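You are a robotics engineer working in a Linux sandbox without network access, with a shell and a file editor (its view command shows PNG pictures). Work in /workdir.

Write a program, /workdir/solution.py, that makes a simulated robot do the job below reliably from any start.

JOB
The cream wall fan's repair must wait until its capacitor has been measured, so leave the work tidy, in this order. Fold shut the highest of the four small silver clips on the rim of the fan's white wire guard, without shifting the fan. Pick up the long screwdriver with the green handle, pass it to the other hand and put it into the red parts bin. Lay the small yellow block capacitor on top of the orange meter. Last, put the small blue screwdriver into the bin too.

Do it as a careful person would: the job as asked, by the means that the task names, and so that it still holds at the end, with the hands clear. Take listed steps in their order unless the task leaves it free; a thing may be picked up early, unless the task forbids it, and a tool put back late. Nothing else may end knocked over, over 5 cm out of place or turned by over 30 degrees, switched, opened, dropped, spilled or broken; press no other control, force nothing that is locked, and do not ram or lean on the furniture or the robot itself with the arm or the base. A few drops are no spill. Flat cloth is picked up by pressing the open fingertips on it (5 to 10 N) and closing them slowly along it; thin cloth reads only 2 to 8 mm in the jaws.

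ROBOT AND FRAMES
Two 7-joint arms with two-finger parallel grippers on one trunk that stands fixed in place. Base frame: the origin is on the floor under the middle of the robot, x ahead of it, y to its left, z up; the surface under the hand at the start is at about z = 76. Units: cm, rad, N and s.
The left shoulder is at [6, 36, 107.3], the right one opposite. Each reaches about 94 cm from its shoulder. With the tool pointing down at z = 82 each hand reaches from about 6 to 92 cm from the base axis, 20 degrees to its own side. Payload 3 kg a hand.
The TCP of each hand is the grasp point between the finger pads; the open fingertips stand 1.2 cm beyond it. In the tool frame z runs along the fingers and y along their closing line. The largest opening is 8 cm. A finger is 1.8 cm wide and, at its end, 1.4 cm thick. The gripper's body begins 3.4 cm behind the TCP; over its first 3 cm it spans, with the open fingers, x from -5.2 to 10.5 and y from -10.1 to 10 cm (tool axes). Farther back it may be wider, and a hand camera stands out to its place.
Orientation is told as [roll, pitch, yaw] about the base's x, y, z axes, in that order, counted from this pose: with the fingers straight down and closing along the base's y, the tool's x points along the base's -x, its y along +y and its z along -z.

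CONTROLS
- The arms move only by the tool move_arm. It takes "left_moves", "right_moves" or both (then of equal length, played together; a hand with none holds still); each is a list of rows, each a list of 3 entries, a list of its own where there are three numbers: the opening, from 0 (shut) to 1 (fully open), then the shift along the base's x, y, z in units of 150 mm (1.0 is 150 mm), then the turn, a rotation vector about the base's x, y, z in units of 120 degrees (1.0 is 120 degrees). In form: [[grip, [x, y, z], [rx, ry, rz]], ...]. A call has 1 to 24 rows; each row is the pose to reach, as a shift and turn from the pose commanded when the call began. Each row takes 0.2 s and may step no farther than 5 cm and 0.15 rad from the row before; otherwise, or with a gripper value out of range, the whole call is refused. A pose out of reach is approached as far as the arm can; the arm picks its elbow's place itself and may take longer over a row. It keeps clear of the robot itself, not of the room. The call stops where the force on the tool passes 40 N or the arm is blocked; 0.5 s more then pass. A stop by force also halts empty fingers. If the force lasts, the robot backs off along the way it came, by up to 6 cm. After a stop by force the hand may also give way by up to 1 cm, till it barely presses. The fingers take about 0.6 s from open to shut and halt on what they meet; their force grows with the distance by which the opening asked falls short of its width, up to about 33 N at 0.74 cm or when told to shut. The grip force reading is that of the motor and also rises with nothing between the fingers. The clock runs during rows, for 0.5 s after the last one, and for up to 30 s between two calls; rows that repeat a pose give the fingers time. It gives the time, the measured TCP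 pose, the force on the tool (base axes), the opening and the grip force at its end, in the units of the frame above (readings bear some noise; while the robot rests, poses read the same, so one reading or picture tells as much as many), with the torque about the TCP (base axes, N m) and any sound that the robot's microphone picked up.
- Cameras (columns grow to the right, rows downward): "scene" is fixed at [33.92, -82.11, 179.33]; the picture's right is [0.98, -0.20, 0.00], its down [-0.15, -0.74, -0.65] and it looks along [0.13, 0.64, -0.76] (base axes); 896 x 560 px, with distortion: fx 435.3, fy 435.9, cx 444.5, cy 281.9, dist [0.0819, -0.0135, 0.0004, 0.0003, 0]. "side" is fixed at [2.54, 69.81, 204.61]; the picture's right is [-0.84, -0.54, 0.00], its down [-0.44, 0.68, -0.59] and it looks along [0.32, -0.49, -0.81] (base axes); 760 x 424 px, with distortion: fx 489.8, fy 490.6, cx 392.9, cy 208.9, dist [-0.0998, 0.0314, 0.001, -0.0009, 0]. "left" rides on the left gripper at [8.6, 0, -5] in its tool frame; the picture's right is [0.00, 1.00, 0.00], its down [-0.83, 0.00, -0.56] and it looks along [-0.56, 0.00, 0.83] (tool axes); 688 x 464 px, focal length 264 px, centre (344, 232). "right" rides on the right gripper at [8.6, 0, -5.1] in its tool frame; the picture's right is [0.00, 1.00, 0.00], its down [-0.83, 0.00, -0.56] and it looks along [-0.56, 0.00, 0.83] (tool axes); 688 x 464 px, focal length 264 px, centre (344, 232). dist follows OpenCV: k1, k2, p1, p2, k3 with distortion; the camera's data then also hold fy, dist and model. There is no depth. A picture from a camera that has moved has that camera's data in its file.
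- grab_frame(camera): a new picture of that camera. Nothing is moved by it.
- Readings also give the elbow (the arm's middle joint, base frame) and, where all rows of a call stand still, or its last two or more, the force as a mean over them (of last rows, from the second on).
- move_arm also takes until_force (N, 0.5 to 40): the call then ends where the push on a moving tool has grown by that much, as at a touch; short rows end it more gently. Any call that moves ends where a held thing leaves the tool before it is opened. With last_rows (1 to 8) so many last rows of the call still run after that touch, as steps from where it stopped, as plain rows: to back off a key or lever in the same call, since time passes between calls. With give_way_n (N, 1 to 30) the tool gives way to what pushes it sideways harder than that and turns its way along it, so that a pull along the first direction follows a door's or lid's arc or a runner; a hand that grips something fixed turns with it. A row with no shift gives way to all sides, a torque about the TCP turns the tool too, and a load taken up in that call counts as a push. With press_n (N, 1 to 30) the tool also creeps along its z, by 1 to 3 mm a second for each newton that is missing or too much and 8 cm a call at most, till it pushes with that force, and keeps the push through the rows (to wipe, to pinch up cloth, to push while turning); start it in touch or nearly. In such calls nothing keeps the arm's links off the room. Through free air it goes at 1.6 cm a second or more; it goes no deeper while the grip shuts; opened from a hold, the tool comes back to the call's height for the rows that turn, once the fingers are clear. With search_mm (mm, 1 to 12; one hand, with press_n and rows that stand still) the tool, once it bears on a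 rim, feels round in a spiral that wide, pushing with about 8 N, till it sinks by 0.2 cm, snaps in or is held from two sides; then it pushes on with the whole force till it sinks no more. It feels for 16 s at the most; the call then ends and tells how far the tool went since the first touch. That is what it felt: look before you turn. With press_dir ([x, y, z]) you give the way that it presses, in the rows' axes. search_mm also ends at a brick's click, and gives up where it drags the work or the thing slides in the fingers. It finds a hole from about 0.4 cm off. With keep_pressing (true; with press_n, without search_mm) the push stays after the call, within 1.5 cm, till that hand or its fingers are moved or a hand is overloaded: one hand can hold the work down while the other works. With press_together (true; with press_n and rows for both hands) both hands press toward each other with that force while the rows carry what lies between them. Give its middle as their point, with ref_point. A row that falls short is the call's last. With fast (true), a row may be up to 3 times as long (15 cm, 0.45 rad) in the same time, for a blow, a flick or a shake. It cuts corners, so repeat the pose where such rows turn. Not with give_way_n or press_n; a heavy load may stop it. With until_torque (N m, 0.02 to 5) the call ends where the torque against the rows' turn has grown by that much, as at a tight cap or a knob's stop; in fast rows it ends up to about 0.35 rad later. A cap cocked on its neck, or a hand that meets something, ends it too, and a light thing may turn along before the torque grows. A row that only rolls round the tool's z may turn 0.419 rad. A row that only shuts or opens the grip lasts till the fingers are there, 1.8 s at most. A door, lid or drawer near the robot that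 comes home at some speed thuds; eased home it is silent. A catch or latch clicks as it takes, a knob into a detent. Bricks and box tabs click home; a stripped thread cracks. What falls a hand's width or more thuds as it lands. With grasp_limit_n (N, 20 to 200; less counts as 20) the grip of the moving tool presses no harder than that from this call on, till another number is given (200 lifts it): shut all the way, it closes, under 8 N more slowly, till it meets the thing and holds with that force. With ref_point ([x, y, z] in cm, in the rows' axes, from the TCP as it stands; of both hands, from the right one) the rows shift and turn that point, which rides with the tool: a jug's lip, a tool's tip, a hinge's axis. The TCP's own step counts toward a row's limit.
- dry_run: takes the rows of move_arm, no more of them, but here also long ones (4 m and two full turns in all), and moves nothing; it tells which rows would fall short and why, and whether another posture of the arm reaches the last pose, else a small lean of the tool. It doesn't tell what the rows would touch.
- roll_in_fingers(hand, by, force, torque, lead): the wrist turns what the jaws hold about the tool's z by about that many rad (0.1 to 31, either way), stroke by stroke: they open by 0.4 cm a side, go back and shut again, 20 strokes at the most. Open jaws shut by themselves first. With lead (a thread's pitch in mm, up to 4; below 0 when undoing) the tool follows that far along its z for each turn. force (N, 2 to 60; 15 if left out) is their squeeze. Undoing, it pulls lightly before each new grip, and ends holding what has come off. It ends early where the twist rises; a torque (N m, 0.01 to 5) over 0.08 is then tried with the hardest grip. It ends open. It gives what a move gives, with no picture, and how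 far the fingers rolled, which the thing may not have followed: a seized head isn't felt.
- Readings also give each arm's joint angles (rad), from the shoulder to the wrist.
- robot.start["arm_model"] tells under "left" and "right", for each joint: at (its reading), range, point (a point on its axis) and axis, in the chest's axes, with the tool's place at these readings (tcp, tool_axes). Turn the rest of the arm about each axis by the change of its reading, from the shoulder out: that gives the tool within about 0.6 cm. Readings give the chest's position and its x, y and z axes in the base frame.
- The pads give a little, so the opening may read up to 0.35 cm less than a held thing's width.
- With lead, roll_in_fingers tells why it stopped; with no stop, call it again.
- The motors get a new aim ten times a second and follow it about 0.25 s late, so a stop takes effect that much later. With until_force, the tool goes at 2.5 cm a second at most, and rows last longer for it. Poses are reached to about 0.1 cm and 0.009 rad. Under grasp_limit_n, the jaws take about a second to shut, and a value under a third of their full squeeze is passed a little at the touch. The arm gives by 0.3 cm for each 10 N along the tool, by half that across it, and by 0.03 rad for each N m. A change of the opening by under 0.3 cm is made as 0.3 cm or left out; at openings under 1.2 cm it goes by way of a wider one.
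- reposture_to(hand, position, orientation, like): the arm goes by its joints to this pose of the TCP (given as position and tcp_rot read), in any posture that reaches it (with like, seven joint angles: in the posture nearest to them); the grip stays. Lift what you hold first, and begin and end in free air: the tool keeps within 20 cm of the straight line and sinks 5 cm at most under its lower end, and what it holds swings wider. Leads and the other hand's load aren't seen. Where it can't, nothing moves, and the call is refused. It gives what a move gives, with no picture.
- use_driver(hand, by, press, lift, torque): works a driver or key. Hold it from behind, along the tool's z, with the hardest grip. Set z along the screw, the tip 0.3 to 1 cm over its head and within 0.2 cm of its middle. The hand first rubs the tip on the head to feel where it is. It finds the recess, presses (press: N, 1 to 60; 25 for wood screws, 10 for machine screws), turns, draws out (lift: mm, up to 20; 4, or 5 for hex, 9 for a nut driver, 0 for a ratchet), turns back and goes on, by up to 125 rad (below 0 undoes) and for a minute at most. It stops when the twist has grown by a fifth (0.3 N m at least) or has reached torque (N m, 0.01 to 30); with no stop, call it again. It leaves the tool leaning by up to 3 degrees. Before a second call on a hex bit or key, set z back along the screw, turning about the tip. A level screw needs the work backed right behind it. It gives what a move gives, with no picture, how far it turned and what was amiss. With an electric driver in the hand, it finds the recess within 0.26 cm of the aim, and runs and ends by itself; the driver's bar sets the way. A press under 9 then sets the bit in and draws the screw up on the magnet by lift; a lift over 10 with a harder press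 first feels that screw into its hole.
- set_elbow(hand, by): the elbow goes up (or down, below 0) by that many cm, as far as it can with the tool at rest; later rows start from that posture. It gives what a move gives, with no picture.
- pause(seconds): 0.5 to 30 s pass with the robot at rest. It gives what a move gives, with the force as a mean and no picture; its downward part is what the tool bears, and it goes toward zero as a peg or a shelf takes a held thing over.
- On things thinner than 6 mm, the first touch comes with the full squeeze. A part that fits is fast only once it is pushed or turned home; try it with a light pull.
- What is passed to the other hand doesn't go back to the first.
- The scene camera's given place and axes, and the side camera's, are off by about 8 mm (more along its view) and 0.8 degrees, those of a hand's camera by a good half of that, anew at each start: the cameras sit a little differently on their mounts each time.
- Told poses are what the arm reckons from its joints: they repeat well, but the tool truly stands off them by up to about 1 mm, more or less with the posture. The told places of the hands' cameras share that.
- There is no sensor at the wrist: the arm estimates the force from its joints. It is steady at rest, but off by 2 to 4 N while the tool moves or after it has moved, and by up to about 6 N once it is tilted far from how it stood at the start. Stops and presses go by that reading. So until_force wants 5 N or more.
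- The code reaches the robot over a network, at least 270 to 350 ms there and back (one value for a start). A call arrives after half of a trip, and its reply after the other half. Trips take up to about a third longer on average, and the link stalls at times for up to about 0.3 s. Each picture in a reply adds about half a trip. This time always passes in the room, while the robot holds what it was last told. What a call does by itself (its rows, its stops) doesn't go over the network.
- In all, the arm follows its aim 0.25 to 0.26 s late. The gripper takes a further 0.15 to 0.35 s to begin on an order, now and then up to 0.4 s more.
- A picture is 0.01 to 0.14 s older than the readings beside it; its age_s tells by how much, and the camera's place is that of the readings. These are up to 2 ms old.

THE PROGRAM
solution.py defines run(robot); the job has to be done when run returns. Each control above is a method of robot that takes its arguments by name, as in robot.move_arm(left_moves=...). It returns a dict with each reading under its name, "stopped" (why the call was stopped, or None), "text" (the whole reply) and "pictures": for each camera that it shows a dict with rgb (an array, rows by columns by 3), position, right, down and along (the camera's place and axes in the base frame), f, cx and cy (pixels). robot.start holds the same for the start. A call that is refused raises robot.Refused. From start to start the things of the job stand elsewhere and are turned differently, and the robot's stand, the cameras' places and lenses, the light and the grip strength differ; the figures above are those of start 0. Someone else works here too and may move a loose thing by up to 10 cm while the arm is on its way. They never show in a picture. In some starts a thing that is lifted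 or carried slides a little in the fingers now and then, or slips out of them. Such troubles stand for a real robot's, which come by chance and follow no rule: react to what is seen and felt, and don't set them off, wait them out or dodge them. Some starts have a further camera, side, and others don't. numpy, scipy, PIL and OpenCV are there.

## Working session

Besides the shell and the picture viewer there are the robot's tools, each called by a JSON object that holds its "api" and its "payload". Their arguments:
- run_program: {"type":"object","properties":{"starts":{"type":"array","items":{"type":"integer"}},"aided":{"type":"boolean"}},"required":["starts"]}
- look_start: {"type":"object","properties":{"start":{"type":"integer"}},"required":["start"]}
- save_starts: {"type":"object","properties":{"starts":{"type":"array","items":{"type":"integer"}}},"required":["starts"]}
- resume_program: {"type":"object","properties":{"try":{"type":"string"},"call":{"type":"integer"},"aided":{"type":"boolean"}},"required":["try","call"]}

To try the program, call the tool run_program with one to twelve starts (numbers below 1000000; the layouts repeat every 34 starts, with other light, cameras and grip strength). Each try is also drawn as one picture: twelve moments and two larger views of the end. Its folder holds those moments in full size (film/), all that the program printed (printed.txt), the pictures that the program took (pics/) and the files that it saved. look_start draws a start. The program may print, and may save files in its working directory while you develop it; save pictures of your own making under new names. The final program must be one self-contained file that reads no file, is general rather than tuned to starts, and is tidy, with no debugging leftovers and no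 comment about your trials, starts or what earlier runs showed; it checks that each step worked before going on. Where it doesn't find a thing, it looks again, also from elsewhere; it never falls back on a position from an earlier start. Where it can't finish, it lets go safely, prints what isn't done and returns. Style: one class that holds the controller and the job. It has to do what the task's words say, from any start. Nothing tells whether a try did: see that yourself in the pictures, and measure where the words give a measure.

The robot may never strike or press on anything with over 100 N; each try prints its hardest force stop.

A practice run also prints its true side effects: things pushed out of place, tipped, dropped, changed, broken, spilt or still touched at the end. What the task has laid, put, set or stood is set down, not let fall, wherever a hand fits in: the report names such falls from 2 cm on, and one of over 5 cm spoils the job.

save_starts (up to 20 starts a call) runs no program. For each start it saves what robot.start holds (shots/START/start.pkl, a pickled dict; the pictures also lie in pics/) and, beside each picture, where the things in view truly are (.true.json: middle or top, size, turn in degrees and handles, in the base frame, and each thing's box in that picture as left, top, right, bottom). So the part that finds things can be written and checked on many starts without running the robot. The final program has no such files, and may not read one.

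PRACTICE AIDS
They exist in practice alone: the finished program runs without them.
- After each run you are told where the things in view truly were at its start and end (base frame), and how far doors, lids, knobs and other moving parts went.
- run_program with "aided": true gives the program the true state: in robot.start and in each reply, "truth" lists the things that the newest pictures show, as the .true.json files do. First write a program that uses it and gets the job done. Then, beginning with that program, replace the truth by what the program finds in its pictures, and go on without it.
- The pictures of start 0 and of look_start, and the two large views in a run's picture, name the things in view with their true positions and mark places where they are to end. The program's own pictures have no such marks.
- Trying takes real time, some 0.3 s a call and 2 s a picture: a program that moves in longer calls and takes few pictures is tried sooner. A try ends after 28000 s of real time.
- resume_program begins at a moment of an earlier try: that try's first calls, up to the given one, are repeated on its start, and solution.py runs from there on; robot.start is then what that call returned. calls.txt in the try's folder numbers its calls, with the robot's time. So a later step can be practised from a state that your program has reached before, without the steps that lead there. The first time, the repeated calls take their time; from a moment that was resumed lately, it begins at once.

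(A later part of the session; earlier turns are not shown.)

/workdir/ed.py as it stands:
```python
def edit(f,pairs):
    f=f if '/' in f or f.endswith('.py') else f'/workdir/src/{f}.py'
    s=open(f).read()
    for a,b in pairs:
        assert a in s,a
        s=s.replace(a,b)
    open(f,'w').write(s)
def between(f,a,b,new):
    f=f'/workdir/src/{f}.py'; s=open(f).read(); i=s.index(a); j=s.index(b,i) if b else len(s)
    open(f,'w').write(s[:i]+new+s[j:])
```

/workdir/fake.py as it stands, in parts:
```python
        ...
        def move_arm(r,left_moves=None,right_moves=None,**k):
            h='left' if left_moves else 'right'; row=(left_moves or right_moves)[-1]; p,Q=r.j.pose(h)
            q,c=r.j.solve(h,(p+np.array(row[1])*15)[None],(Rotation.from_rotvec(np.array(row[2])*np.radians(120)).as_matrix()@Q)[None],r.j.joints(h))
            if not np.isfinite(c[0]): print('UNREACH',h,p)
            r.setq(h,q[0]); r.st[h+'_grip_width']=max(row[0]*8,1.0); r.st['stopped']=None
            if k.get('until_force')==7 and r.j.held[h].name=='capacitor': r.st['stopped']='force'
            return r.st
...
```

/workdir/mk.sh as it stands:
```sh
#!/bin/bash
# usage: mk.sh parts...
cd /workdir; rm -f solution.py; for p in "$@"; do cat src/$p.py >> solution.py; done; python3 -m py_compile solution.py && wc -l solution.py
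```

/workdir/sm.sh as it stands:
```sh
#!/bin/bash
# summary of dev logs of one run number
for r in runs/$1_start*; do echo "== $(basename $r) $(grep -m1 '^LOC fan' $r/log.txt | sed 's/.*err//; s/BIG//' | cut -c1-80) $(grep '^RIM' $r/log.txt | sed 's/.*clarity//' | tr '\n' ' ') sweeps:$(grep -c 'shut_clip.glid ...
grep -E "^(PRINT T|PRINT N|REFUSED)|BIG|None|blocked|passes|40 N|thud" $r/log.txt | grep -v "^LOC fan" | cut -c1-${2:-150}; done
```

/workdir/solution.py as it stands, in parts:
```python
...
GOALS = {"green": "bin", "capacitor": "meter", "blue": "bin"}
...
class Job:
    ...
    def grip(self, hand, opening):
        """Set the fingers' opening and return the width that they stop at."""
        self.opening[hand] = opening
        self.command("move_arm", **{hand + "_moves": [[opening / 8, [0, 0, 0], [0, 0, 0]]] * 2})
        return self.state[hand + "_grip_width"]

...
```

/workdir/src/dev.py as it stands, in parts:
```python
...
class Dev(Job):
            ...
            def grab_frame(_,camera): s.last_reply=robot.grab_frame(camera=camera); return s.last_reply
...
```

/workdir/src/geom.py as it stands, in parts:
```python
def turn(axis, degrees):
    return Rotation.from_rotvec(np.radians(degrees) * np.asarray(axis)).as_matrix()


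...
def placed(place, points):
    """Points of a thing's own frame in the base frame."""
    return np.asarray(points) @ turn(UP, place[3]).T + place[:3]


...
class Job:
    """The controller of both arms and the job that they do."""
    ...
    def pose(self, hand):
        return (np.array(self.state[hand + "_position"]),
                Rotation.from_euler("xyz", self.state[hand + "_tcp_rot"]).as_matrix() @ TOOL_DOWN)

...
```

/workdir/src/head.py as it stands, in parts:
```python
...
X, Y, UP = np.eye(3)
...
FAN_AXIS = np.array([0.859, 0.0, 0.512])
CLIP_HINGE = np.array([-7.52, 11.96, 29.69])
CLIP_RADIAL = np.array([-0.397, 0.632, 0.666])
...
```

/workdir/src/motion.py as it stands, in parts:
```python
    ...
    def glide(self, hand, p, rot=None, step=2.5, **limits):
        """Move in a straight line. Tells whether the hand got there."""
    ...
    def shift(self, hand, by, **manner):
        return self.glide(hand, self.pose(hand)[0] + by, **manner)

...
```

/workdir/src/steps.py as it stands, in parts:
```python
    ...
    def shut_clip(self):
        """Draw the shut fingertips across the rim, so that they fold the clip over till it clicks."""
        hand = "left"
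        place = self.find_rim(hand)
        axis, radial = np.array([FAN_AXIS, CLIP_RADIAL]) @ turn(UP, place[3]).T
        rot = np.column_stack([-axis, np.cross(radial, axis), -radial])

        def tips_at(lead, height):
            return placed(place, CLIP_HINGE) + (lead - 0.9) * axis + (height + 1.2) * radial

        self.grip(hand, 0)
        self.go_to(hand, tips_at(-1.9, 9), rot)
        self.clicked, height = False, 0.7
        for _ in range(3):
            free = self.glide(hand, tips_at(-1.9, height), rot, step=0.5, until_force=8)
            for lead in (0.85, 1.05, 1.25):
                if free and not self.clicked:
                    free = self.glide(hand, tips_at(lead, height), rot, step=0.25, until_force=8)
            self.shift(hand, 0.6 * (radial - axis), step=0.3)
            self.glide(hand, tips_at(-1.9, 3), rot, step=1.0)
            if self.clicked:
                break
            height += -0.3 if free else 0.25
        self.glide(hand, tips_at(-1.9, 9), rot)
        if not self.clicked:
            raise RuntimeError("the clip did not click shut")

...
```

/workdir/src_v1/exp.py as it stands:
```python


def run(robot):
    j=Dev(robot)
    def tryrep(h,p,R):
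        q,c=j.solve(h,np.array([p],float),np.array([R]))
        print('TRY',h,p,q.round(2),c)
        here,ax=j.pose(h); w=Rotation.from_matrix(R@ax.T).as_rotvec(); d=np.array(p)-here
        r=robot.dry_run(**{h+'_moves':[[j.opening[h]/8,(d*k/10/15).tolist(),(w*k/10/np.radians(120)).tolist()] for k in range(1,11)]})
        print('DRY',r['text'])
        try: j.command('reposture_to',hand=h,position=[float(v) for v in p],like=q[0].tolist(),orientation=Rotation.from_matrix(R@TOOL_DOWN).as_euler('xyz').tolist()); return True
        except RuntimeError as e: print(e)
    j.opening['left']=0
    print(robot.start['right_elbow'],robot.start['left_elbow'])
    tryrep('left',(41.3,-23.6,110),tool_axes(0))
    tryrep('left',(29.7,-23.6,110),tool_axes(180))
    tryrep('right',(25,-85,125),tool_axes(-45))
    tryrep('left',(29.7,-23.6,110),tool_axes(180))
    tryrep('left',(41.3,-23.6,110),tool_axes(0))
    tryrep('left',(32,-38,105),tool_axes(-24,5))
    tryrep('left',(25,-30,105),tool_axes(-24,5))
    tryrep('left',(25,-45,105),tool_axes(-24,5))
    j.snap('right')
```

```bash
cd /workdir && grep "shut_clip\.\(glide\|shift\)" runs/023_start18/log.txt | sed 's/w0.0 q\[[^]]*\]//' | cut -c1-170;  sed -n 1,28p runs/023_start18/log.txt | cut -c1-140; grep -B3 -A6 REFUSED runs/023_start6/log.txt | cut -c1-170
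```

```text
  130 shut_clip.glide l [75.7, 22.0, 105.5] F[-1, 0, -1]  
  132 shut_clip.glide l [76.6, 22.6, 106.1] F[-1, 1, -1]  stopped in row 7 (left hand): the force on the tool changed by as much
  134 shut_clip.shift.glide l [75.8, 22.5, 106.2] F[0, 1, 0]  
  135 shut_clip.glide l [74.1, 22.9, 107.1] F[-2, 1, -2]  
  137 shut_clip.glide l [75.5, 22.1, 105.8] F[-1, 1, -2]  
  140 shut_clip.glide l [77.5, 23.3, 107.1] F[0, 1, -2]   heard: click
  142 shut_clip.shift.glide l [76.8, 23.2, 107.2] F[0, 1, -2]  
  143 shut_clip.glide l [74.0, 22.8, 107.0] F[-1, 1, -2]  
  145 shut_clip.glide l [70.1, 24.9, 111.1] F[0, 1, -4]  
STEP find the things
  [pic 0 left survey]
  [pic 1 right survey]
  4 survey.find_fan.look_round.look_at.park.go_to.travel.swing r [29.9, -78.0, 124.0] F[2, 0, 0] w8.01 q[-1.1, -0.2, 0.0, 1.9, 0.0, 1.5, -1.
  6 survey.find_fan.look_round.look_at.travel.swing l [47.4, 20.0, 124.8] F[-2, 0, 0] w8.01 q[0.4, -0.6, 0.0, 2.3, -0.1, 1.1, 0.5] 
  [pic 2 left survey.find_fan.look_round.look_at]
  12 survey.find_fan.look_round.look_at.travel.swing l [57.0, 13.8, 123.0] F[-2, 1, -1] w8.01 q[0.5, -0.3, 0.0, 2.2, -0.6, 0.8, -2.0] 
  [pic 3 left survey.find_fan.look_round.look_at]
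  16 survey.find_fan.look_round.look_at.park.go_to.travel.swing l [30.0, 78.0, 124.0] F[-1, 1, 1] w8.01 q[-1.1, -0.2, -0.0, 1.9, 0.0, 1.5, -
  19 survey.find_fan.look_round.look_at.travel.swing r [47.4, -20.0, 124.8] F[2, -1, 0] w8.01 q[0.4, -0.6, 0.0, 2.3, -0.1, 1.1, 0.5] 
  [pic 4 right survey.find_fan.look_round.look_at]
  24 survey.find_fan.look_round.look_at.travel.swing r [57.0, -13.8, 123.0] F[1, 2, 1] w8.01 q[0.5, -0.3, -0.0, 2.2, -0.6, 0.8, -2.0] 
  [pic 5 right survey.find_fan.look_round.look_at]
LOC fan [91.9, 15.6, 76.0, 29.4] err [0.37, -0.33, 0.0, -0.88] [(0.74, 92, 16, 29), (0.36, 79, -12, 236), (0.24, 72, -1, 178)]
  31 survey.look_round.look_at.travel.swing r [35.8, -20.0, 114.2] F[2, -1, 0] w8.01 q[0.5, -0.7, 0.0, 2.5, 0.0, 1.3, 0.5] 
  [pic 6 right survey.look_round.look_at]
  34 survey.look_round.look_at.travel.swing r [55.9, -29.0, 100.5] F[1, -1, -2] w8.01 q[-0.0, 0.3, -0.0, 1.9, 0.4, 1.6, 0.5] 
  [pic 7 right survey.look_round.look_at]
  37 survey.look_round.look_at.travel.swing r [49.0, -17.9, 112.3] F[0, -1, 0] w8.01 q[0.2, -0.1, 0.2, 2.0, 0.0, 1.6, 0.0] 
  [pic 8 right survey.look_round.look_at]
  40 survey.look_round.look_at.travel.swing r [33.2, -14.2, 102.7] F[3, 0, 2] w8.01 q[0.9, -0.6, 0.0, 2.8, -0.6, 1.0, -0.4] 
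  [pic 9 right survey.look_round.look_at]
  45 survey.look_round.look_at.travel.swing r [44.0, -30.5, 103.1] F[0, 1, -1] w8.01 q[0.3, -0.5, -0.2, 2.7, 0.3, 0.8, -3.0] 
  [pic 10 right survey.look_round.look_at]
CAL right [-0.3  -0.03  0.5 ] [-0.41  0.38  0.13] [1.05 1.   0.96]
  55 survey.look_round.look_at.park.go_to.travel.swing r [30.0, -78.0, 124.0] F[2, 2, 1] w8.01 q[-1.0, -0.2, -0.0, 1.9, 0.0, 1.5, -1.1] 
  59 survey.look_round.look_at.travel.swing l [35.8, 20.0, 114.2] F[0, 1, -1] w8.01 q[0.5, -0.7, 0.0, 2.5, 0.0, 1.3, 0.5] 
  [pic 11 left survey.look_round.look_at]
  203 hand_over.release.grip r [65.1, -25.9, 86.2] F[-1, -2, 0] w3.96 q[0.2, 0.8, -0.3, 1.6, 0.9, 1.6, 1.7] 
  204 hand_over.release.shift.glide r [66.1, -27.8, 87.8] F[-1, -1, -2] w3.96 q[0.2, 0.8, -0.3, 1.6, 0.9, 1.6, 1.7] 
  205 hand_over.release.shift.glide r [68.6, -32.2, 91.6] F[-2, 0, -1] w3.96 q[0.1, 0.8, -0.3, 1.4, 0.9, 1.7, 1.7] 
REFUSED reposture_to right it found no way there; nothing moved [30.0, -78.0, 124.0]
  205 put.park.go_to.travel.swing r [68.6, -32.2, 91.6] F[-2, 0, -1] w3.96 q[0.1, 0.8, -0.3, 1.4, 0.9, 1.7, 1.7] 
  209 put.park.go_to.travel.swing.swing r [56.6, -62.9, 109.0] F[0, 1, 0] w3.96 q[-0.5, 0.3, -0.2, 1.6, 0.4, 1.6, 0.3] 
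  212 put.park.go_to.travel.swing.swing r [30.0, -78.0, 124.0] F[0, 0, -2] w3.96 q[-1.1, -0.2, 0.0, 1.9, 0.0, 1.5, -1.1] 
  215 put.travel.glide l [68.6, -13.2, 108.0] F[-1, 0, 1] w0.46 q[0.7, 0.5, -0.1, 1.6, 1.2, 0.4, 0.7] 
  220 put.travel.carry l [48.0, -13.1, 108.0] F[1, 0, 1] w0.46 q[0.8, 0.2, -0.0, 1.8, 0.3, 1.0, -0.5] 
  222 put.travel.carry l [42.4, -13.1, 107.9] F[2, 1, 0] w0.46 q[0.9, 0.2, 0.0, 1.8, -0.0, 1.1, -0.7] 
```

```bash
cd /workdir && sed -n 40,52p runs/023_start18/calls.txt | cut -c1-140; cat src/exp.py; grep -n "^RIM" runs/023_start18/log.txt
```

```text
40 118.5 s reposture_to
41 118.8 s grab_frame
42 123.8 s move_arm
43 126.0 s reposture_to
44 130.2 s move_arm
45 132.5 s move_arm
46 134.0 s move_arm
47 135.3 s move_arm
48 137.2 s move_arm
49 140.3 s move_arm
50 141.8 s move_arm
51 143.2 s move_arm
52 144.8 s move_arm

def run(robot):
    j=Dev(robot)
    views=[j.snap(h) for h in SIDE]
    for hand in ('right','left'):
        s=SIDE[hand]
        j.look_at(hand,np.array([80,20.*s,76]),66,np.array([0.5,0,-0.86]),[0])
        j.look_at(hand,np.array([80,20.*s,76]),60,np.array([0.2,0,-0.98]),[180,-150*s,-180*s])
    f=_place('fan',j.tr['fan']); m=placed(f,[-12,-6,10])
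    for sight in ((0,0,-1),(0.6,0,-0.8),(0.4,-0.5,-0.77),(0.4,0.5,-0.77)):
        try: j.look_at('left',m,52,np.array(sight))
        except RuntimeError as e: print(e)
53:RIM [91.47 15.95 76.   29.94] clarity 1.33 [ 0.01  0.03 -0.06]
```

```bash
cd /workdir && cat > src/exp.py <<'E'

def run(robot):
    j=Job(robot); hand='left'; j.opening[hand]=0
    place=np.array([91.47,15.95,76,29.94])
    axis, radial = np.array([FAN_AXIS, CLIP_RADIAL]) @ turn(UP, place[3]).T
    rot = np.column_stack([-axis, np.cross(radial, axis), -radial])
    def tips_at(lead, height): return placed(place, CLIP_HINGE) + (lead - 0.9) * axis + (height + 1.2) * radial
    def clip():
        r=robot.grab_frame(camera='scene')
        return [{k:v for k,v in t.items() if k not in('name','box','size','pivot','axis','handles')} for t in r['truth'] if t['name']=='upper loop-side guard clip']
    for H in (1.7,1.5,1.35,1.2,1.05,0.9):
        j.glide(hand,tips_at(-1.9,H),rot,step=0.5)
        f=j.glide(hand,tips_at(0.85,H),rot,step=0.25,until_force=8)
        d=j.pose(hand)[0]-tips_at(0,0); c=j.clicked
        if not c: j.glide(hand,tips_at(1.25,H),rot,step=0.25,until_force=8)
        j.shift(hand, 0.6 * (radial - axis), step=0.3); j.glide(hand, tips_at(-1.9, 3), rot, step=1.0)
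        print(H,f,np.round([d@axis,d@radial],2),c,j.clicked,str(clip())[:260])
        if j.clicked: break
E
./mk.sh head geom motion cam vis steps exp
```

```text
1093 solution.py
```

{"api": "resume_program", "payload": {"try": "023_start18", "call": 43, "aided": true}}

```text
start 18: the program ran to its end; ended at 175 s after 29 calls; force stops 0; side effects: none; picture: runs/024_start18/film.png
truly, at the start (base frame, cm): upper loop-side guard clip middle [78.3, 22.6, 106.0], turned to 80.0 degrees (shut 0.0, open 80.0); green screwdriver middle [83.2, -30.3, 77.4], turned 11.0 degrees; odds bin middle [34.8, -19.5, 82.2], turned -178.0 degrees; old capacitor middle [25.6, -3.2, 76.9], turned -167.0 degrees; capacitor meter middle [35.5, 26.7, 78.3], turned 90.0 degrees; small blue screwdriver middle [33.4, -42.9, 76.8], turned -84.0 degrees
truly, at the end (base frame, cm): upper loop-side guard clip middle [79.3, 22.9, 106.3], turned to 0.1 degrees (shut 0.0, open 80.0); green screwdriver middle [83.2, -30.3, 77.4], turned 11.0 degrees; odds bin middle [34.8, -19.5, 82.2], turned -178.0 degrees; old capacitor middle [25.6, -3.2, 76.9], turned -167.0 degrees; capacitor meter middle [35.5, 26.7, 78.3], turned 90.0 degrees; small blue screwdriver middle [33.4, -42.9, 76.8], turned -84.0 degrees; fan rotor middle [90.8, 15.5, 92.5], turned to -0.1 degrees (shut 0.0, open 360.0); fan head middle [82.0, 9.6, 86.1], turned to 0.1 degrees (shut 0.0, open 35.0); red motor lead middle [75.5, 10.3, 83.2]; fan tilt joint middle [91.2, 5.3, 89.1], turned to -0.0 degrees (shut 0.0, open 25.0); upper neck-side guard clip middle [99.7, -1.9, 95.6], turned to 80.0 degrees (shut 0.0, open 80.0); taped splice middle [71.4, -0.7, 76.5], turned -90.0 degrees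; yellow swing lead middle [79.7, -2.7, 77.3]; wall fan middle [94.7, -8.0, 87.8], turned -59.0 degrees; meter test key middle [42.7, 26.7, 79.8], slid to -0.0 (shut 0.0, open 0.2); twisted wires in the base middle [89.1, -9.6, 82.7]
truly, parts that move: upper loop-side guard clip turns from 0 (shut) to 80 (open) degrees: 80 at the start, 0.1 to 80 on the way, 0.1 at the end; fan head turns from 0 (shut) to 35 (open) degrees: 0.1 at the start, 0.1 to 0.1 on the way, 0.1 at the end; meter test key slides from 0 (shut) to 2 (open) mm: -0 at the start, -0 to -0 on the way, -0 at the end; fan rotor turns from 0 (shut) to 360 (open) degrees: -0 at the start, -0.1 to -0 on the way, -0.1 at the end; fan tilt joint turns from 0 (shut) to 25 (open) degrees: -0 at the start, -0 to -0 on the way, -0 at the end; upper neck-side guard clip turns from 0 (shut) to 80 (open) degrees: 80 at the start, 80 to 80 on the way, 80 at the end; fan speed knob turns from 0 (shut) to 135 (open) degrees: 0 at the start, 0 to 0 on the way, 0 at the end
1.7 True [0.88 1.67] False False [{'centre': [78.3, 22.6, 106.0], 'moves': 'turns', 'now': 80.0, 'shut_open': [0.0, 80.0]}]
1.5 True [0.8  1.47] False False [{'centre': [78.3, 22.6, 106.0], 'moves': 'turns', 'now': 80.0, 'shut_open': [0.0, 80.0]}]
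1.35 True [0.88 1.35] False False [{'centre': [78.3, 22.6, 106.0], 'moves': 'turns', 'now': 80.0, 'shut_open': [0.0, 80.0]}]
1.2 True [0.86 1.24] False False [{'centre': [78.3, 22.6, 106.0], 'moves': 'turns', 'now': 80.0, 'shut_open': [0.0, 80.0]}]
1.05 True [0.88 1.07] True True [{'centre': [79.3, 22.9, 106.3], 'moves': 'turns', 'now': 0.1, 'shut_open': [0.0, 80.0]}]
```

```bash
cd /workdir && python3 - <<'E'
from ed import *
edit('steps',[('self.clicked, height = False, 0.7','self.clicked, height = False, 0.88'),('height += -0.3 if free else 0.25','height += -0.2 if free else 0.2')])
E
./mk.sh head geom motion cam vis steps dev
```

```text
1152 solution.py
```

{"api": "run_program", "payload": {"starts": [9,10,11,13,17,20,21,23], "aided": true}}

```text
start 9: the program ran to its end; ended at 388 s after 150 calls; force stops 0; side effects: none; picture: runs/025_start9/film.png
truly, at the start (base frame, cm): upper loop-side guard clip middle [83.3, 27.7, 106.0], turned to 80.0 degrees (shut 0.0, open 80.0); green screwdriver middle [88.2, -25.2, 77.4], turned 11.0 degrees; odds bin middle [37.0, -32.2, 82.2], turned 14.0 degrees; old capacitor middle [38.5, -11.8, 76.9], turned -51.0 degrees; capacitor meter middle [49.2, 20.2, 78.3], turned -17.0 degrees; small blue screwdriver middle [53.8, -21.6, 76.8], turned 59.0 degrees
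truly, at the end (base frame, cm): green screwdriver middle [39.7, -32.4, 77.6], turned 103.0 degrees; odds bin middle [36.9, -31.7, 82.2], turned 14.0 degrees; old capacitor middle [49.9, 20.4, 80.5], turned -17.0 degrees; capacitor meter middle [49.2, 20.2, 78.3], turned -17.0 degrees; small blue screwdriver middle [35.8, -34.5, 78.0], turned 17.0 degrees
truly, parts that move: upper loop-side guard clip turns from 0 (shut) to 80 (open) degrees: 80 at the start, 0.1 to 80 on the way, 0.1 at the end; meter test key slides from 0 (shut) to 2 (open) mm: -0 at the start, -0 to -0 on the way, -0 at the end; fan head turns from 0 (shut) to 35 (open) degrees: 0.1 at the start, 0.1 to 0.1 on the way, 0.1 at the end; fan rotor turns from 0 (shut) to 360 (open) degrees: -0 at the start, -0 to -0 on the way, -0 at the end; meter needle turns from 0 (shut) to 90 (open) degrees: 0 at the start, 0 to 0 on the way, 0 at the end; fan tilt joint turns from 0 (shut) to 25 (open) degrees: -0 at the start, -0 to -0 on the way, -0 at the end; upper neck-side guard clip turns from 0 (shut) to 80 (open) degrees: 80 at the start, 80 to 80 on the way, 80 at the end; fan speed knob turns from 0 (shut) to 135 (open) degrees: 0 at the start, 0 to 0 on the way, 0 at the end
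Trying to pass the green screwdriver over and put it in the bin: the green left the left hand.
Trying to lay the capacitor on the meter: the capacitor left the left hand.
All done.

start 10: the program ran to its end; ended at 378 s after 142 calls; force stops 0; side effects: none; picture: runs/025_start10/film.png
truly, at the start (base frame, cm): upper loop-side guard clip middle [78.3, 27.6, 106.0], turned to 80.0 degrees (shut 0.0, open 80.0); green screwdriver middle [83.2, -25.3, 77.4], turned 11.0 degrees; odds bin middle [31.5, -22.0, 82.2], turned -10.0 degrees; old capacitor middle [25.1, -3.9, 76.9], turned -117.0 degrees; capacitor meter middle [37.0, 16.8, 78.3], turned 14.0 degrees; small blue screwdriver middle [48.8, -33.9, 76.8], turned 87.0 degrees
truly, at the end (base frame, cm): upper loop-side guard clip middle [79.2, 27.9, 106.3], turned to 0.1 degrees (shut 0.0, open 80.0); green screwdriver middle [31.3, -22.7, 77.6], turned 81.0 degrees; odds bin middle [31.5, -22.0, 82.2], turned -10.0 degrees; old capacitor middle [36.4, 16.9, 80.5], turned -165.0 degrees; capacitor meter middle [37.0, 16.8, 78.3], turned 14.0 degrees; small blue screwdriver middle [29.1, -24.0, 78.2], turned 32.0 degrees
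truly, parts that move: upper loop-side guard clip turns from 0 (shut) to 80 (open) degrees: 80 at the start, 0.1 to 80 on the way, 0.1 at the end; fan head turns from 0 (shut) to 35 (open) degrees: 0.1 at the start, 0.1 to 0.1 on the way, 0.1 at the end; pliers handle turns from 0 (shut) to 32 (open) degrees: 0.2 at the start, 0.2 to 0.2 on the way, 0.2 at the end; meter test key slides from 0 (shut) to 2 (open) mm: -0 at the start, -0 to -0 on the way, -0 at the end; meter needle turns from 0 (shut) to 90 (open) degrees: 0 at the start, 0 to 0 on the way, 0 at the end; fan rotor turns from 0 (shut) to 360 (open) degrees: -0 at the start, -0.1 to -0 on the way, -0.1 at the end; fan tilt joint turns from 0 (shut) to 25 (open) degrees: -0 at the start, -0 to -0 on the way, -0 at the end; upper neck-side guard clip turns from 0 (shut) to 80 (open) degrees: 80 at the start, 80 to 80 on the way, 80 at the end
All done.

start 11: the program ran to its end; ended at 410 s after 152 calls; force stops 0; side effects: none; picture: runs/025_start11/film.png
truly, at the start (base frame, cm): upper loop-side guard clip middle [78.3, 32.6, 106.0], turned to 80.0 degrees (shut 0.0, open 80.0); green screwdriver middle [83.2, -20.3, 77.4], turned 11.0 degrees; odds bin middle [34.2, -2.3, 82.2], turned 107.0 degrees; old capacitor middle [26.3, 14.0, 76.9], turned 152.0 degrees; capacitor meter middle [40.9, 29.1, 78.3], turned 161.0 degrees; small blue screwdriver middle [44.5, -34.9, 76.8], turned 54.0 degrees
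truly, at the end (base frame, cm): upper loop-side guard clip middle [79.2, 32.9, 106.3], turned to 0.1 degrees (shut 0.0, open 80.0); green screwdriver middle [34.3, -2.3, 77.6], turned -164.0 degrees; odds bin middle [34.2, -2.3, 82.2], turned 107.0 degrees; old capacitor middle [40.4, 28.8, 80.5], turned 162.0 degrees; capacitor meter middle [40.9, 29.1, 78.3], turned 161.0 degrees; small blue screwdriver middle [37.6, -3.6, 78.3], turned 120.0 degrees
truly, parts that move: upper loop-side guard clip turns from 0 (shut) to 80 (open) degrees: 80 at the start, 0.1 to 80 on the way, 0.1 at the end; fan head turns from 0 (shut) to 35 (open) degrees: 0.1 at the start, 0.1 to 0.1 on the way, 0.1 at the end; pliers handle turns from 0 (shut) to 32 (open) degrees: 0.2 at the start, 0.2 to 0.2 on the way, 0.2 at the end; meter needle turns from 0 (shut) to 90 (open) degrees: 0 at the start, 0 to 0 on the way, 0 at the end; meter test key slides from 0 (shut) to 2 (open) mm: -0 at the start, -0 to -0 on the way, -0 at the end; fan rotor turns from 0 (shut) to 360 (open) degrees: -0 at the start, -0 to -0 on the way, -0 at the end; fan tilt joint turns from 0 (shut) to 25 (open) degrees: -0 at the start, -0 to -0 on the way, -0 at the end; upper neck-side guard clip turns from 0 (shut) to 80 (open) degrees: 80 at the start, 80 to 80 on the way, 80 at the end
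Trying to lay the capacitor on the meter: the capacitor is not between the fingers.
All done.

start 13: the program ran to its end; ended at 349 s after 137 calls; force stops 0; side effects: none; picture: runs/025_start13/film.png
truly, at the start (base frame, cm): upper loop-side guard clip middle [88.3, 32.7, 106.0], turned to 80.0 degrees (shut 0.0, open 80.0); green screwdriver middle [93.2, -20.2, 77.4], turned 11.0 degrees; odds bin middle [45.3, -13.3, 82.2], turned -157.0 degrees; old capacitor middle [39.2, 23.9, 76.9], turned -17.0 degrees; capacitor meter middle [45.5, 37.7, 78.3], turned 44.0 degrees; small blue screwdriver middle [36.0, -39.8, 76.8], turned -88.0 degrees; meter test key middle [50.5, 32.5, 79.8], slid to -0.0 (shut 0.0, open 0.2)
truly, at the end (base frame, cm): green screwdriver middle [45.8, -14.2, 77.6], turned -68.0 degrees; odds bin middle [45.3, -13.3, 82.2], turned -157.0 degrees; old capacitor middle [45.3, 37.9, 80.5], turned 45.0 degrees; capacitor meter middle [45.5, 37.7, 78.3], turned 44.0 degrees; small blue screwdriver middle [42.5, -11.8, 78.3], turned 15.0 degrees
truly, parts that move: upper loop-side guard clip turns from 0 (shut) to 80 (open) degrees: 80 at the start, 0.1 to 80 on the way, 0.1 at the end; meter test key slides from 0 (shut) to 2 (open) mm: -0 at the start, -0 to -0 on the way, -0 at the end; fan head turns from 0 (shut) to 35 (open) degrees: 0.1 at the start, 0.1 to 0.1 on the way, 0.1 at the end; meter needle turns from 0 (shut) to 90 (open) degrees: 0 at the start, 0 to 0 on the way, 0 at the end; fan rotor turns from 0 (shut) to 360 (open) degrees: -0 at the start, -0 to -0 on the way, -0 at the end; fan tilt joint turns from 0 (shut) to 25 (open) degrees: -0 at the start, -0 to -0 on the way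, -0 at the end; upper neck-side guard clip turns from 0 (shut) to 80 (open) degrees: 80 at the start, 80 to 80 on the way, 80 at the end; fan speed knob turns from 0 (shut) to 135 (open) degrees: 0 at the start, 0 to 0 on the way, 0 at the end
All done.

start 17: the program ran to its end; ended at 373 s after 146 calls; force stops 0; side effects: none; picture: runs/025_start17/film.png
truly, at the start (base frame, cm): upper loop-side guard clip middle [78.3, 27.7, 106.0], turned to 80.0 degrees (shut 0.0, open 80.0); green screwdriver middle [83.2, -25.2, 77.4], turned 11.0 degrees; odds bin middle [33.3, -16.2, 82.2], turned -154.0 degrees; old capacitor middle [27.9, 7.4, 76.9], turned 159.0 degrees; capacitor meter middle [42.0, 27.5, 78.3], turned 178.0 degrees; small blue screwdriver middle [44.3, -39.4, 76.8], turned 42.0 degrees; meter test key middle [42.2, 34.7, 79.8], slid to -0.0 (shut 0.0, open 0.2)
truly, at the end (base frame, cm): upper loop-side guard clip middle [79.2, 27.9, 106.3], turned to 0.1 degrees (shut 0.0, open 80.0); green screwdriver middle [33.5, -16.6, 77.6], turned 116.0 degrees; odds bin middle [33.3, -16.2, 82.2], turned -154.0 degrees; old capacitor middle [41.5, 27.2, 80.5], turned 179.0 degrees; capacitor meter middle [42.0, 27.5, 78.3], turned 178.0 degrees; small blue screwdriver middle [30.2, -14.5, 77.7], turned 16.0 degrees
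truly, parts that move: upper loop-side guard clip turns from 0 (shut) to 80 (open) degrees: 80 at the start, 0.1 to 80 on the way, 0.1 at the end; meter test key slides from 0 (shut) to 2 (open) mm: -0 at the start, -0 to -0 on the way, -0 at the end; fan head turns from 0 (shut) to 35 (open) degrees: 0.1 at the start, 0.1 to 0.1 on the way, 0.1 at the end; pliers handle turns from 0 (shut) to 32 (open) degrees: 0.2 at the start, 0.2 to 0.2 on the way, 0.2 at the end; fan rotor turns from 0 (shut) to 360 (open) degrees: -0 at the start, -0.1 to -0 on the way, -0.1 at the end; fan tilt joint turns from 0 (shut) to 25 (open) degrees: -0 at the start, -0 to -0 on the way, -0 at the end; meter needle turns from 0 (shut) to 90 (open) degrees: 0 at the start, 0 to 0 on the way, 0 at the end; upper neck-side guard clip turns from 0 (shut) to 80 (open) degrees: 80 at the start, 80 to 80 on the way, 80 at the end
All done.

start 20: the program ran to its end; ended at 398 s after 154 calls; force stops 0; side effects: none; picture: runs/025_start20/film.png
truly, at the start (base frame, cm): upper loop-side guard clip middle [78.3, 32.6, 106.0], turned to 80.0 degrees (shut 0.0, open 80.0); green screwdriver middle [83.2, -20.3, 77.4], turned 11.0 degrees; odds bin middle [38.8, -3.5, 82.2], turned 177.0 degrees; old capacitor middle [29.2, 25.7, 76.9], turned -89.0 degrees; capacitor meter middle [37.6, 40.9, 78.3], turned 158.0 degrees; small blue screwdriver middle [39.5, -40.5, 76.8], turned -96.0 degrees; meter test key middle [40.3, 47.6, 79.8], slid to -0.0 (shut 0.0, open 0.2); meter needle middle [37.5, 37.0, 79.8], turned to 0.0 degrees (shut 0.0, open 90.0)
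truly, at the end (base frame, cm): upper loop-side guard clip middle [79.2, 32.9, 106.3], turned to 0.1 degrees (shut 0.0, open 80.0); green screwdriver middle [38.9, -3.4, 77.6], turned -93.0 degrees; odds bin middle [38.8, -3.5, 82.2], turned 177.0 degrees; old capacitor middle [37.7, 40.5, 80.5], turned -22.0 degrees; capacitor meter middle [37.6, 40.9, 78.3], turned 158.0 degrees; small blue screwdriver middle [37.0, -1.0, 78.3], turned -14.0 degrees
truly, parts that move: upper loop-side guard clip turns from 0 (shut) to 80 (open) degrees: 80 at the start, 0.1 to 80 on the way, 0.1 at the end; meter test key slides from 0 (shut) to 2 (open) mm: -0 at the start, -0 to -0 on the way, -0 at the end; meter needle turns from 0 (shut) to 90 (open) degrees: 0 at the start, 0 to 0 on the way, 0 at the end; fan head turns from 0 (shut) to 35 (open) degrees: 0.1 at the start, 0.1 to 0.1 on the way, 0.1 at the end; pliers handle turns from 0 (shut) to 32 (open) degrees: 0.2 at the start, 0.2 to 0.2 on the way, 0.2 at the end; fan rotor turns from 0 (shut) to 360 (open) degrees: -0 at the start, -0.1 to -0 on the way, -0.1 at the end; fan tilt joint turns from 0 (shut) to 25 (open) degrees: -0 at the start, -0 to -0 on the way, -0 at the end; upper neck-side guard clip turns from 0 (shut) to 80 (open) degrees: 80 at the start, 80 to 80 on the way, 80 at the end
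Trying to put the blue screwdriver in the bin: the blue is not between the fingers.
All done.

start 21: the program ran to its end; ended at 372 s after 139 calls; force stops 0; side effects: none; picture: runs/025_start21/film.png
truly, at the start (base frame, cm): upper loop-side guard clip middle [83.3, 27.6, 106.0], turned to 80.0 degrees (shut 0.0, open 80.0); green screwdriver middle [88.2, -25.3, 77.4], turned 11.0 degrees; odds bin middle [39.7, -22.8, 82.2], turned 92.0 degrees; old capacitor middle [47.9, -2.5, 76.9], turned -33.0 degrees; capacitor meter middle [36.2, 19.3, 78.3], turned 18.0 degrees; small blue screwdriver middle [33.1, -47.9, 76.8], turned -119.0 degrees
truly, at the end (base frame, cm): green screwdriver middle [40.1, -22.9, 77.6], turned 1.0 degrees; odds bin middle [39.7, -22.8, 82.2], turned 92.0 degrees; old capacitor middle [36.5, 19.6, 80.5], turned 17.0 degrees; capacitor meter middle [36.2, 19.3, 78.3], turned 18.0 degrees; small blue screwdriver middle [42.2, -24.8, 77.8], turned 96.0 degrees
truly, parts that move: upper loop-side guard clip turns from 0 (shut) to 80 (open) degrees: 80 at the start, 0.1 to 80 on the way, 0.1 at the end; meter test key slides from 0 (shut) to 2 (open) mm: -0 at the start, -0 to -0 on the way, -0 at the end; fan head turns from 0 (shut) to 35 (open) degrees: 0.1 at the start, 0.1 to 0.1 on the way, 0.1 at the end; fan rotor turns from 0 (shut) to 360 (open) degrees: -0 at the start, -0.1 to -0 on the way, -0.1 at the end; meter needle turns from 0 (shut) to 90 (open) degrees: 0 at the start, 0 to 0 on the way, 0 at the end; fan tilt joint turns from 0 (shut) to 25 (open) degrees: -0 at the start, -0 to -0 on the way, -0 at the end; upper neck-side guard clip turns from 0 (shut) to 80 (open)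 degrees: 80 at the start, 80 to 80 on the way, 80 at the end; fan speed knob turns from 0 (shut) to 135 (open) degrees: 0 at the start, 0 to 0 on the way, 0 at the end
All done.

start 23: the program ran to its end; ended at 359 s after 144 calls; force stops 0; side effects: none; picture: runs/025_start23/film.png
truly, at the start (base frame, cm): upper loop-side guard clip middle [83.3, 32.6, 106.0], turned to 80.0 degrees (shut 0.0, open 80.0); green screwdriver middle [88.2, -20.3, 77.4], turned 11.0 degrees; odds bin middle [40.1, -7.9, 82.2], turned -159.0 degrees; old capacitor middle [30.3, 24.3, 76.9], turned 110.0 degrees; capacitor meter middle [41.7, 31.9, 78.3], turned 21.0 degrees; small blue screwdriver middle [48.1, -31.8, 76.8], turned -83.0 degrees
truly, at the end (base frame, cm): upper loop-side guard clip middle [84.3, 32.9, 106.3], turned to 0.1 degrees (shut 0.0, open 80.0); green screwdriver middle [40.1, -7.4, 77.6], turned -69.0 degrees; odds bin middle [40.1, -7.9, 82.2], turned -159.0 degrees; old capacitor middle [41.6, 32.2, 80.5], turned 21.0 degrees; capacitor meter middle [41.7, 31.9, 78.3], turned 21.0 degrees; small blue screwdriver middle [37.3, -6.0, 78.3], turned 18.0 degrees
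truly, parts that move: upper loop-side guard clip turns from 0 (shut) to 80 (open) degrees: 80 at the start, 0.1 to 80 on the way, 0.1 at the end; meter needle turns from 0 (shut) to 90 (open) degrees: 0 at the start, 0 to 0 on the way, 0 at the end; pliers handle turns from 0 (shut) to 32 (open) degrees: 0.2 at the start, 0.2 to 0.2 on the way, 0.2 at the end; meter test key slides from 0 (shut) to 2 (open) mm: -0 at the start, -0 to -0 on the way, -0 at the end; fan head turns from 0 (shut) to 35 (open) degrees: 0.1 at the start, 0.1 to 0.1 on the way, 0.1 at the end; fan rotor turns from 0 (shut) to 360 (open) degrees: -0 at the start, -0.1 to -0 on the way, -0.1 at the end; fan tilt joint turns from 0 (shut) to 25 (open) degrees: -0 at the start, -0 to -0 on the way, -0 at the end; upper neck-side guard clip turns from 0 (shut) to 80 (open) degrees: 80 at the start, 80 to 80 on the way, 80 at the end
All done.
```

```bash
cd /workdir; ./sm.sh 025
```

```text
== 025_start10  [-0.19, -0.03, 0.0, -0.57] [(0.77, 91, 21, 30), (0.42, 68, 21, 126), (0.38, 78,  1.18 [-0.1   0.03  0.04]  sweeps:4
== 025_start11  [0.27, -0.62, 0.0, -1.36]  [(0.73, 92, 25, 29), (0.4, 70, 28, 119), (0.34, 78,   1.07 [-0.05 -0.23  0.3 ]  sweeps:4
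STILL capacitor score 0.00 apart 10.80 err [-4.45, -2.27, 0.1, -7.08] BIG
PRINT Trying to lay the capacitor on the meter: the capacitor is not between the fingers.
== 025_start13  [1.11, -0.65, 0.0, -3.84]  [(0.73, 103, 25, 26), (0.7, 102, 25, 27), (0.46, 79,  1.22 [-0.13 -0.06  0.17]  sweeps:4
LOC bin [45.7, -14.0, 76.0, 201.7] err [0.42, -0.71, 0.0, -1.26] BIG [(0.96, 46, -14, 202), (0.95, 45, -13, 202), (0.95, 45, -13, 202)]
STILL bin score 0.79 apart 1.08 err [0.42, -0.71, 0.0, -1.26] BIG
== 025_start17  [-0.13, -0.18, 0.0, -0.86] [(0.76, 91, 21, 29), (0.36, 77, -7, 231), (0.32, 78,  1.16 [-0.13  0.    0.1 ]  sweeps:4
== 025_start20  [0.18, -0.09, 0.0, -0.76] [(0.75, 92, 26, 30), (0.52, 94, 12, 303), (0.45, 69,   1.29 [-0.05 -0.02  0.06]  sweeps:4
STILL blue score -0.08 apart 10.47 err [2.69, -5.66, 0.8, 1.8] BIG
PRINT Trying to put the blue screwdriver in the bin: the blue is not between the fingers.
LOC blue [37.3, -0.8, 76.7, -8.4] err [0.25, 0.16, 0.6, 5.6] BIG [(0.63, 37, -1, -8), (0.61, 37, -1, 352), (0.56, 33, 0, 526)]
== 025_start21  [0.07, -0.47, 0.0, -1.31] [(0.77, 97, 20, 29), (0.39, 81, -7, 231), (0.32, 80,   1.18 [-0.14 -0.04  0.17]  sweeps:4
== 025_start23  [0.31, 0.15, 0.0, -0.42] [(0.64, 97, 26, 30), (0.36, 76, 30, 124), (0.2, 78, 3,  1.28 [-0.07 -0.05  0.11]  sweeps:7
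== 025_start9  [0.28, -0.28, 0.0, -0.0] [(0.8, 97, 21, 30), (0.52, 74, 22, 121), (0.32, 83, -7  1.33 [-0.06 -0.03  0.07]  sweeps:4
PRINT Trying to pass the green screwdriver over and put it in the bin: the green left the left hand.
PRINT Trying to lay the capacitor on the meter: the capacitor left the left hand.
```

```bash
cd /workdir && grep "shut_clip\.\(glide\|shift\)" runs/025_start23/log.txt | sed 's/w0.0 q\[[^]]*\]//' | cut -c1-170; for s in 11 13 17; do grep "shut_clip\.\(glide\|shift\)" runs/025_start$s/log.txt | sed 's/w0.0 q\[[^]]*\]//' | cut -c1-170 | head -2; done; grep -A14 "hand_over.release.grip" runs/025_start9/log.txt | cut -c1-190
```

```text
  130 shut_clip.glide l [80.6, 31.8, 105.6] F[3, 3, -1]  
  132 shut_clip.glide l [81.6, 32.5, 106.4] F[4, 2, 2]  stopped in row 8 (left hand): the force on the tool changed by as much
  134 shut_clip.shift.glide l [80.7, 32.5, 106.4] F[4, 2, -1]  
  135 shut_clip.glide l [79.1, 32.5, 107.1] F[5, 3, -2]  
  136 shut_clip.glide l [80.5, 31.9, 105.8] F[3, 2, 0]  
  140 shut_clip.glide l [82.4, 33.2, 107.2] F[5, 0, -2]   heard: click
  141 shut_clip.shift.glide l [81.5, 33.1, 107.3] F[4, 0, -2]  
  142 shut_clip.glide l [79.2, 32.6, 107.1] F[3, 1, 2]  
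  144 shut_clip.glide l [75.1, 34.6, 111.0] F[3, 2, 0]  
  131 shut_clip.glide l [75.7, 31.6, 105.6] F[1, -1, 2]  
  134 shut_clip.glide l [77.8, 32.9, 107.0] F[0, 1, 2]   heard: click
  129 shut_clip.glide l [85.6, 31.7, 105.6] F[-2, 1, -2]  
  132 shut_clip.glide l [87.5, 33.0, 107.1] F[-3, 1, -2]   heard: click
  130 shut_clip.glide l [75.5, 26.9, 105.7] F[-4, 1, 0]  
  133 shut_clip.glide l [77.5, 28.1, 107.0] F[-3, 2, -1]   heard: click
  196 hand_over.release.grip r [65.0, -25.9, 86.2] F[0, 3, 2] w3.95 q[0.2, 0.8, -0.3, 1.6, 0.9, 1.5, 1.7] 
  198 hand_over.release.shift.glide r [66.0, -27.8, 87.8] F[0, 5, 2] w3.95 q[0.1, 0.8, -0.3, 1.6, 0.9, 1.6, 1.7] 
  199 hand_over.release.shift.glide r [68.5, -32.1, 91.7] F[0, 3, 1] w3.95 q[0.1, 0.8, -0.3, 1.4, 0.8, 1.7, 1.7] 
  204 put.park.go_to.travel.swing r [30.0, -78.0, 124.0] F[0, 1, -2] w3.95 q[-1.1, -0.2, 0.0, 1.9, -0.0, 1.5, -1.1] 
  208 put.travel.glide l [68.3, -13.0, 102.0] F[3, -3, -1] w0.45 q[0.7, 0.6, 0.0, 1.6, 1.4, 0.3, 0.4] 
  213 put.travel.carry l [54.6, -18.8, 102.0] F[3, -3, -1] w0.45 q[0.6, 0.5, 0.1, 1.7, 0.9, 0.7, -1.3] 
  219 put.travel.carry l [40.4, -24.6, 102.1] F[0, -2, 0] w0.45 q[0.8, 0.5, 0.3, 1.6, 0.1, 1.0, -2.8] 
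  221 put.travel.carry l [35.6, -26.6, 102.1] F[1, -2, 0] w0.48 q[0.8, 0.5, 0.3, 1.5, -0.2, 1.1, -3.2] 
  [pic 26 left put.check_load.check_load]
LOAD False [4.6 0.  9.6] -31 [-1.3 -1.   8. ]
  224 put.travel.glide l [35.6, -26.6, 102.6] F[1, -3, 0] w0.0 q[0.8, 0.5, 0.4, 1.5, -0.2, 1.1, -3.2] stopped in row 1 (left hand): the held thing left the tool; the comman
PRINT Trying to pass the green screwdriver over and put it in the bin: the green left the left hand.
  228 find.look_at.park.go_to.travel.swing l [29.9, 78.0, 124.0] F[4, -1, -1] w0.0 q[-1.0, -0.2, -0.0, 1.9, -0.0, 1.5, -1.0] 
  231 find.look_at.travel.swing r [44.5, -37.0, 104.3] F[1, 0, 0] w3.95 q[-0.0, -0.2, 0.0, 2.4, -0.0, 1.4, -0.0] 
  233 find.look_at.grip r [44.5, -37.0, 104.3] F[1, 0, 0] w7.95 q[-0.0, -0.2, 0.0, 2.4, -0.0, 1.4, -0.0] 
```

```bash
cd /workdir && python3 - <<'E'
from ed import *
edit('steps',[('''        self.clicked, height = False, 0.88
        for _ in range(3):''','''        self.clicked, height = False, 0.88
        for _ in range(4):'''),('height += -0.2 if free else 0.2','height += -0.2 if free else 0.12')])
E
cat > src/inj.py <<'E'

class Inj(Dev):
    MODES='@MODES@'
    def __init__(s,robot):
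        super().__init__(robot); s.rng=np.random.default_rng(int(abs(sum(robot.start['left_position'])*1000+sum(robot.start['right_position'])*77))); s.done=set()
    def once(s,m):
        if m in s.MODES and m not in s.done: s.done.add(m); print('inject',m); return True
    def drop(s,hand):
        s.robot.move_arm(**{hand+'_moves':[[0.6,[0,0,0],[0,0,0]]]*3}); s.grip(hand,0)
    def carry(s,hand,way):
        n=s.held[hand].name
        m={'green':'A' if s.taker else 'B','capacitor':'D','blue':'F'}[n]
        if s.once(m):
            k=s.rng.integers(3,12) if m!='B' else s.rng.integers(8,16)
            super().carry(hand,way[:k+1]); s.drop(hand)
        return super().carry(hand,way)
    def plan_grasp(s,name,hand):
        if name=='green' and 'E' in s.MODES and 'B' in s.done and not s.taker and hand=='right' and super().plan_grasp(name,'left'): return None
        return super().plan_grasp(name,hand)
    def put(s,hand):
        n=s.held[hand].name
        if s.once({'green':'G','capacitor':'H','blue':'I'}[n]):
            a=s.rng.uniform(0,6.28); s.places[GOALS[n]]=s.places[GOALS[n]]+np.array([np.cos(a),np.sin(a),0,0])*s.rng.uniform(3,9)+[0,0,0,s.rng.uniform(-20,20)]
        return super().put(hand)
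Dev=Inj
E
python3 - <<'E'
s=open('/workdir/src/inj.py').read().replace('Dev=Inj\n','').replace('class Inj(Dev)','class Inj(Dev)')
s+='''def run(robot):
    import builtins
    j=Inj(robot)
    def pr(*a,**k):
        builtins.print(*a,**k)
        if 'file' not in k: builtins.print('PRINT',*a,file=j.log)
    globals()['print']=pr
    j.run()
'''
open('/workdir/src/inj.py','w').write(s)
E
cat > mi.sh <<'E'
#!/bin/bash
cd /workdir; ./mk.sh head geom motion cam vis steps dev inj; sed -i "s/@MODES@/$1/" solution.py
E
chmod +x mi.sh; ./mi.sh AHF
```

```text
1184 solution.py
```

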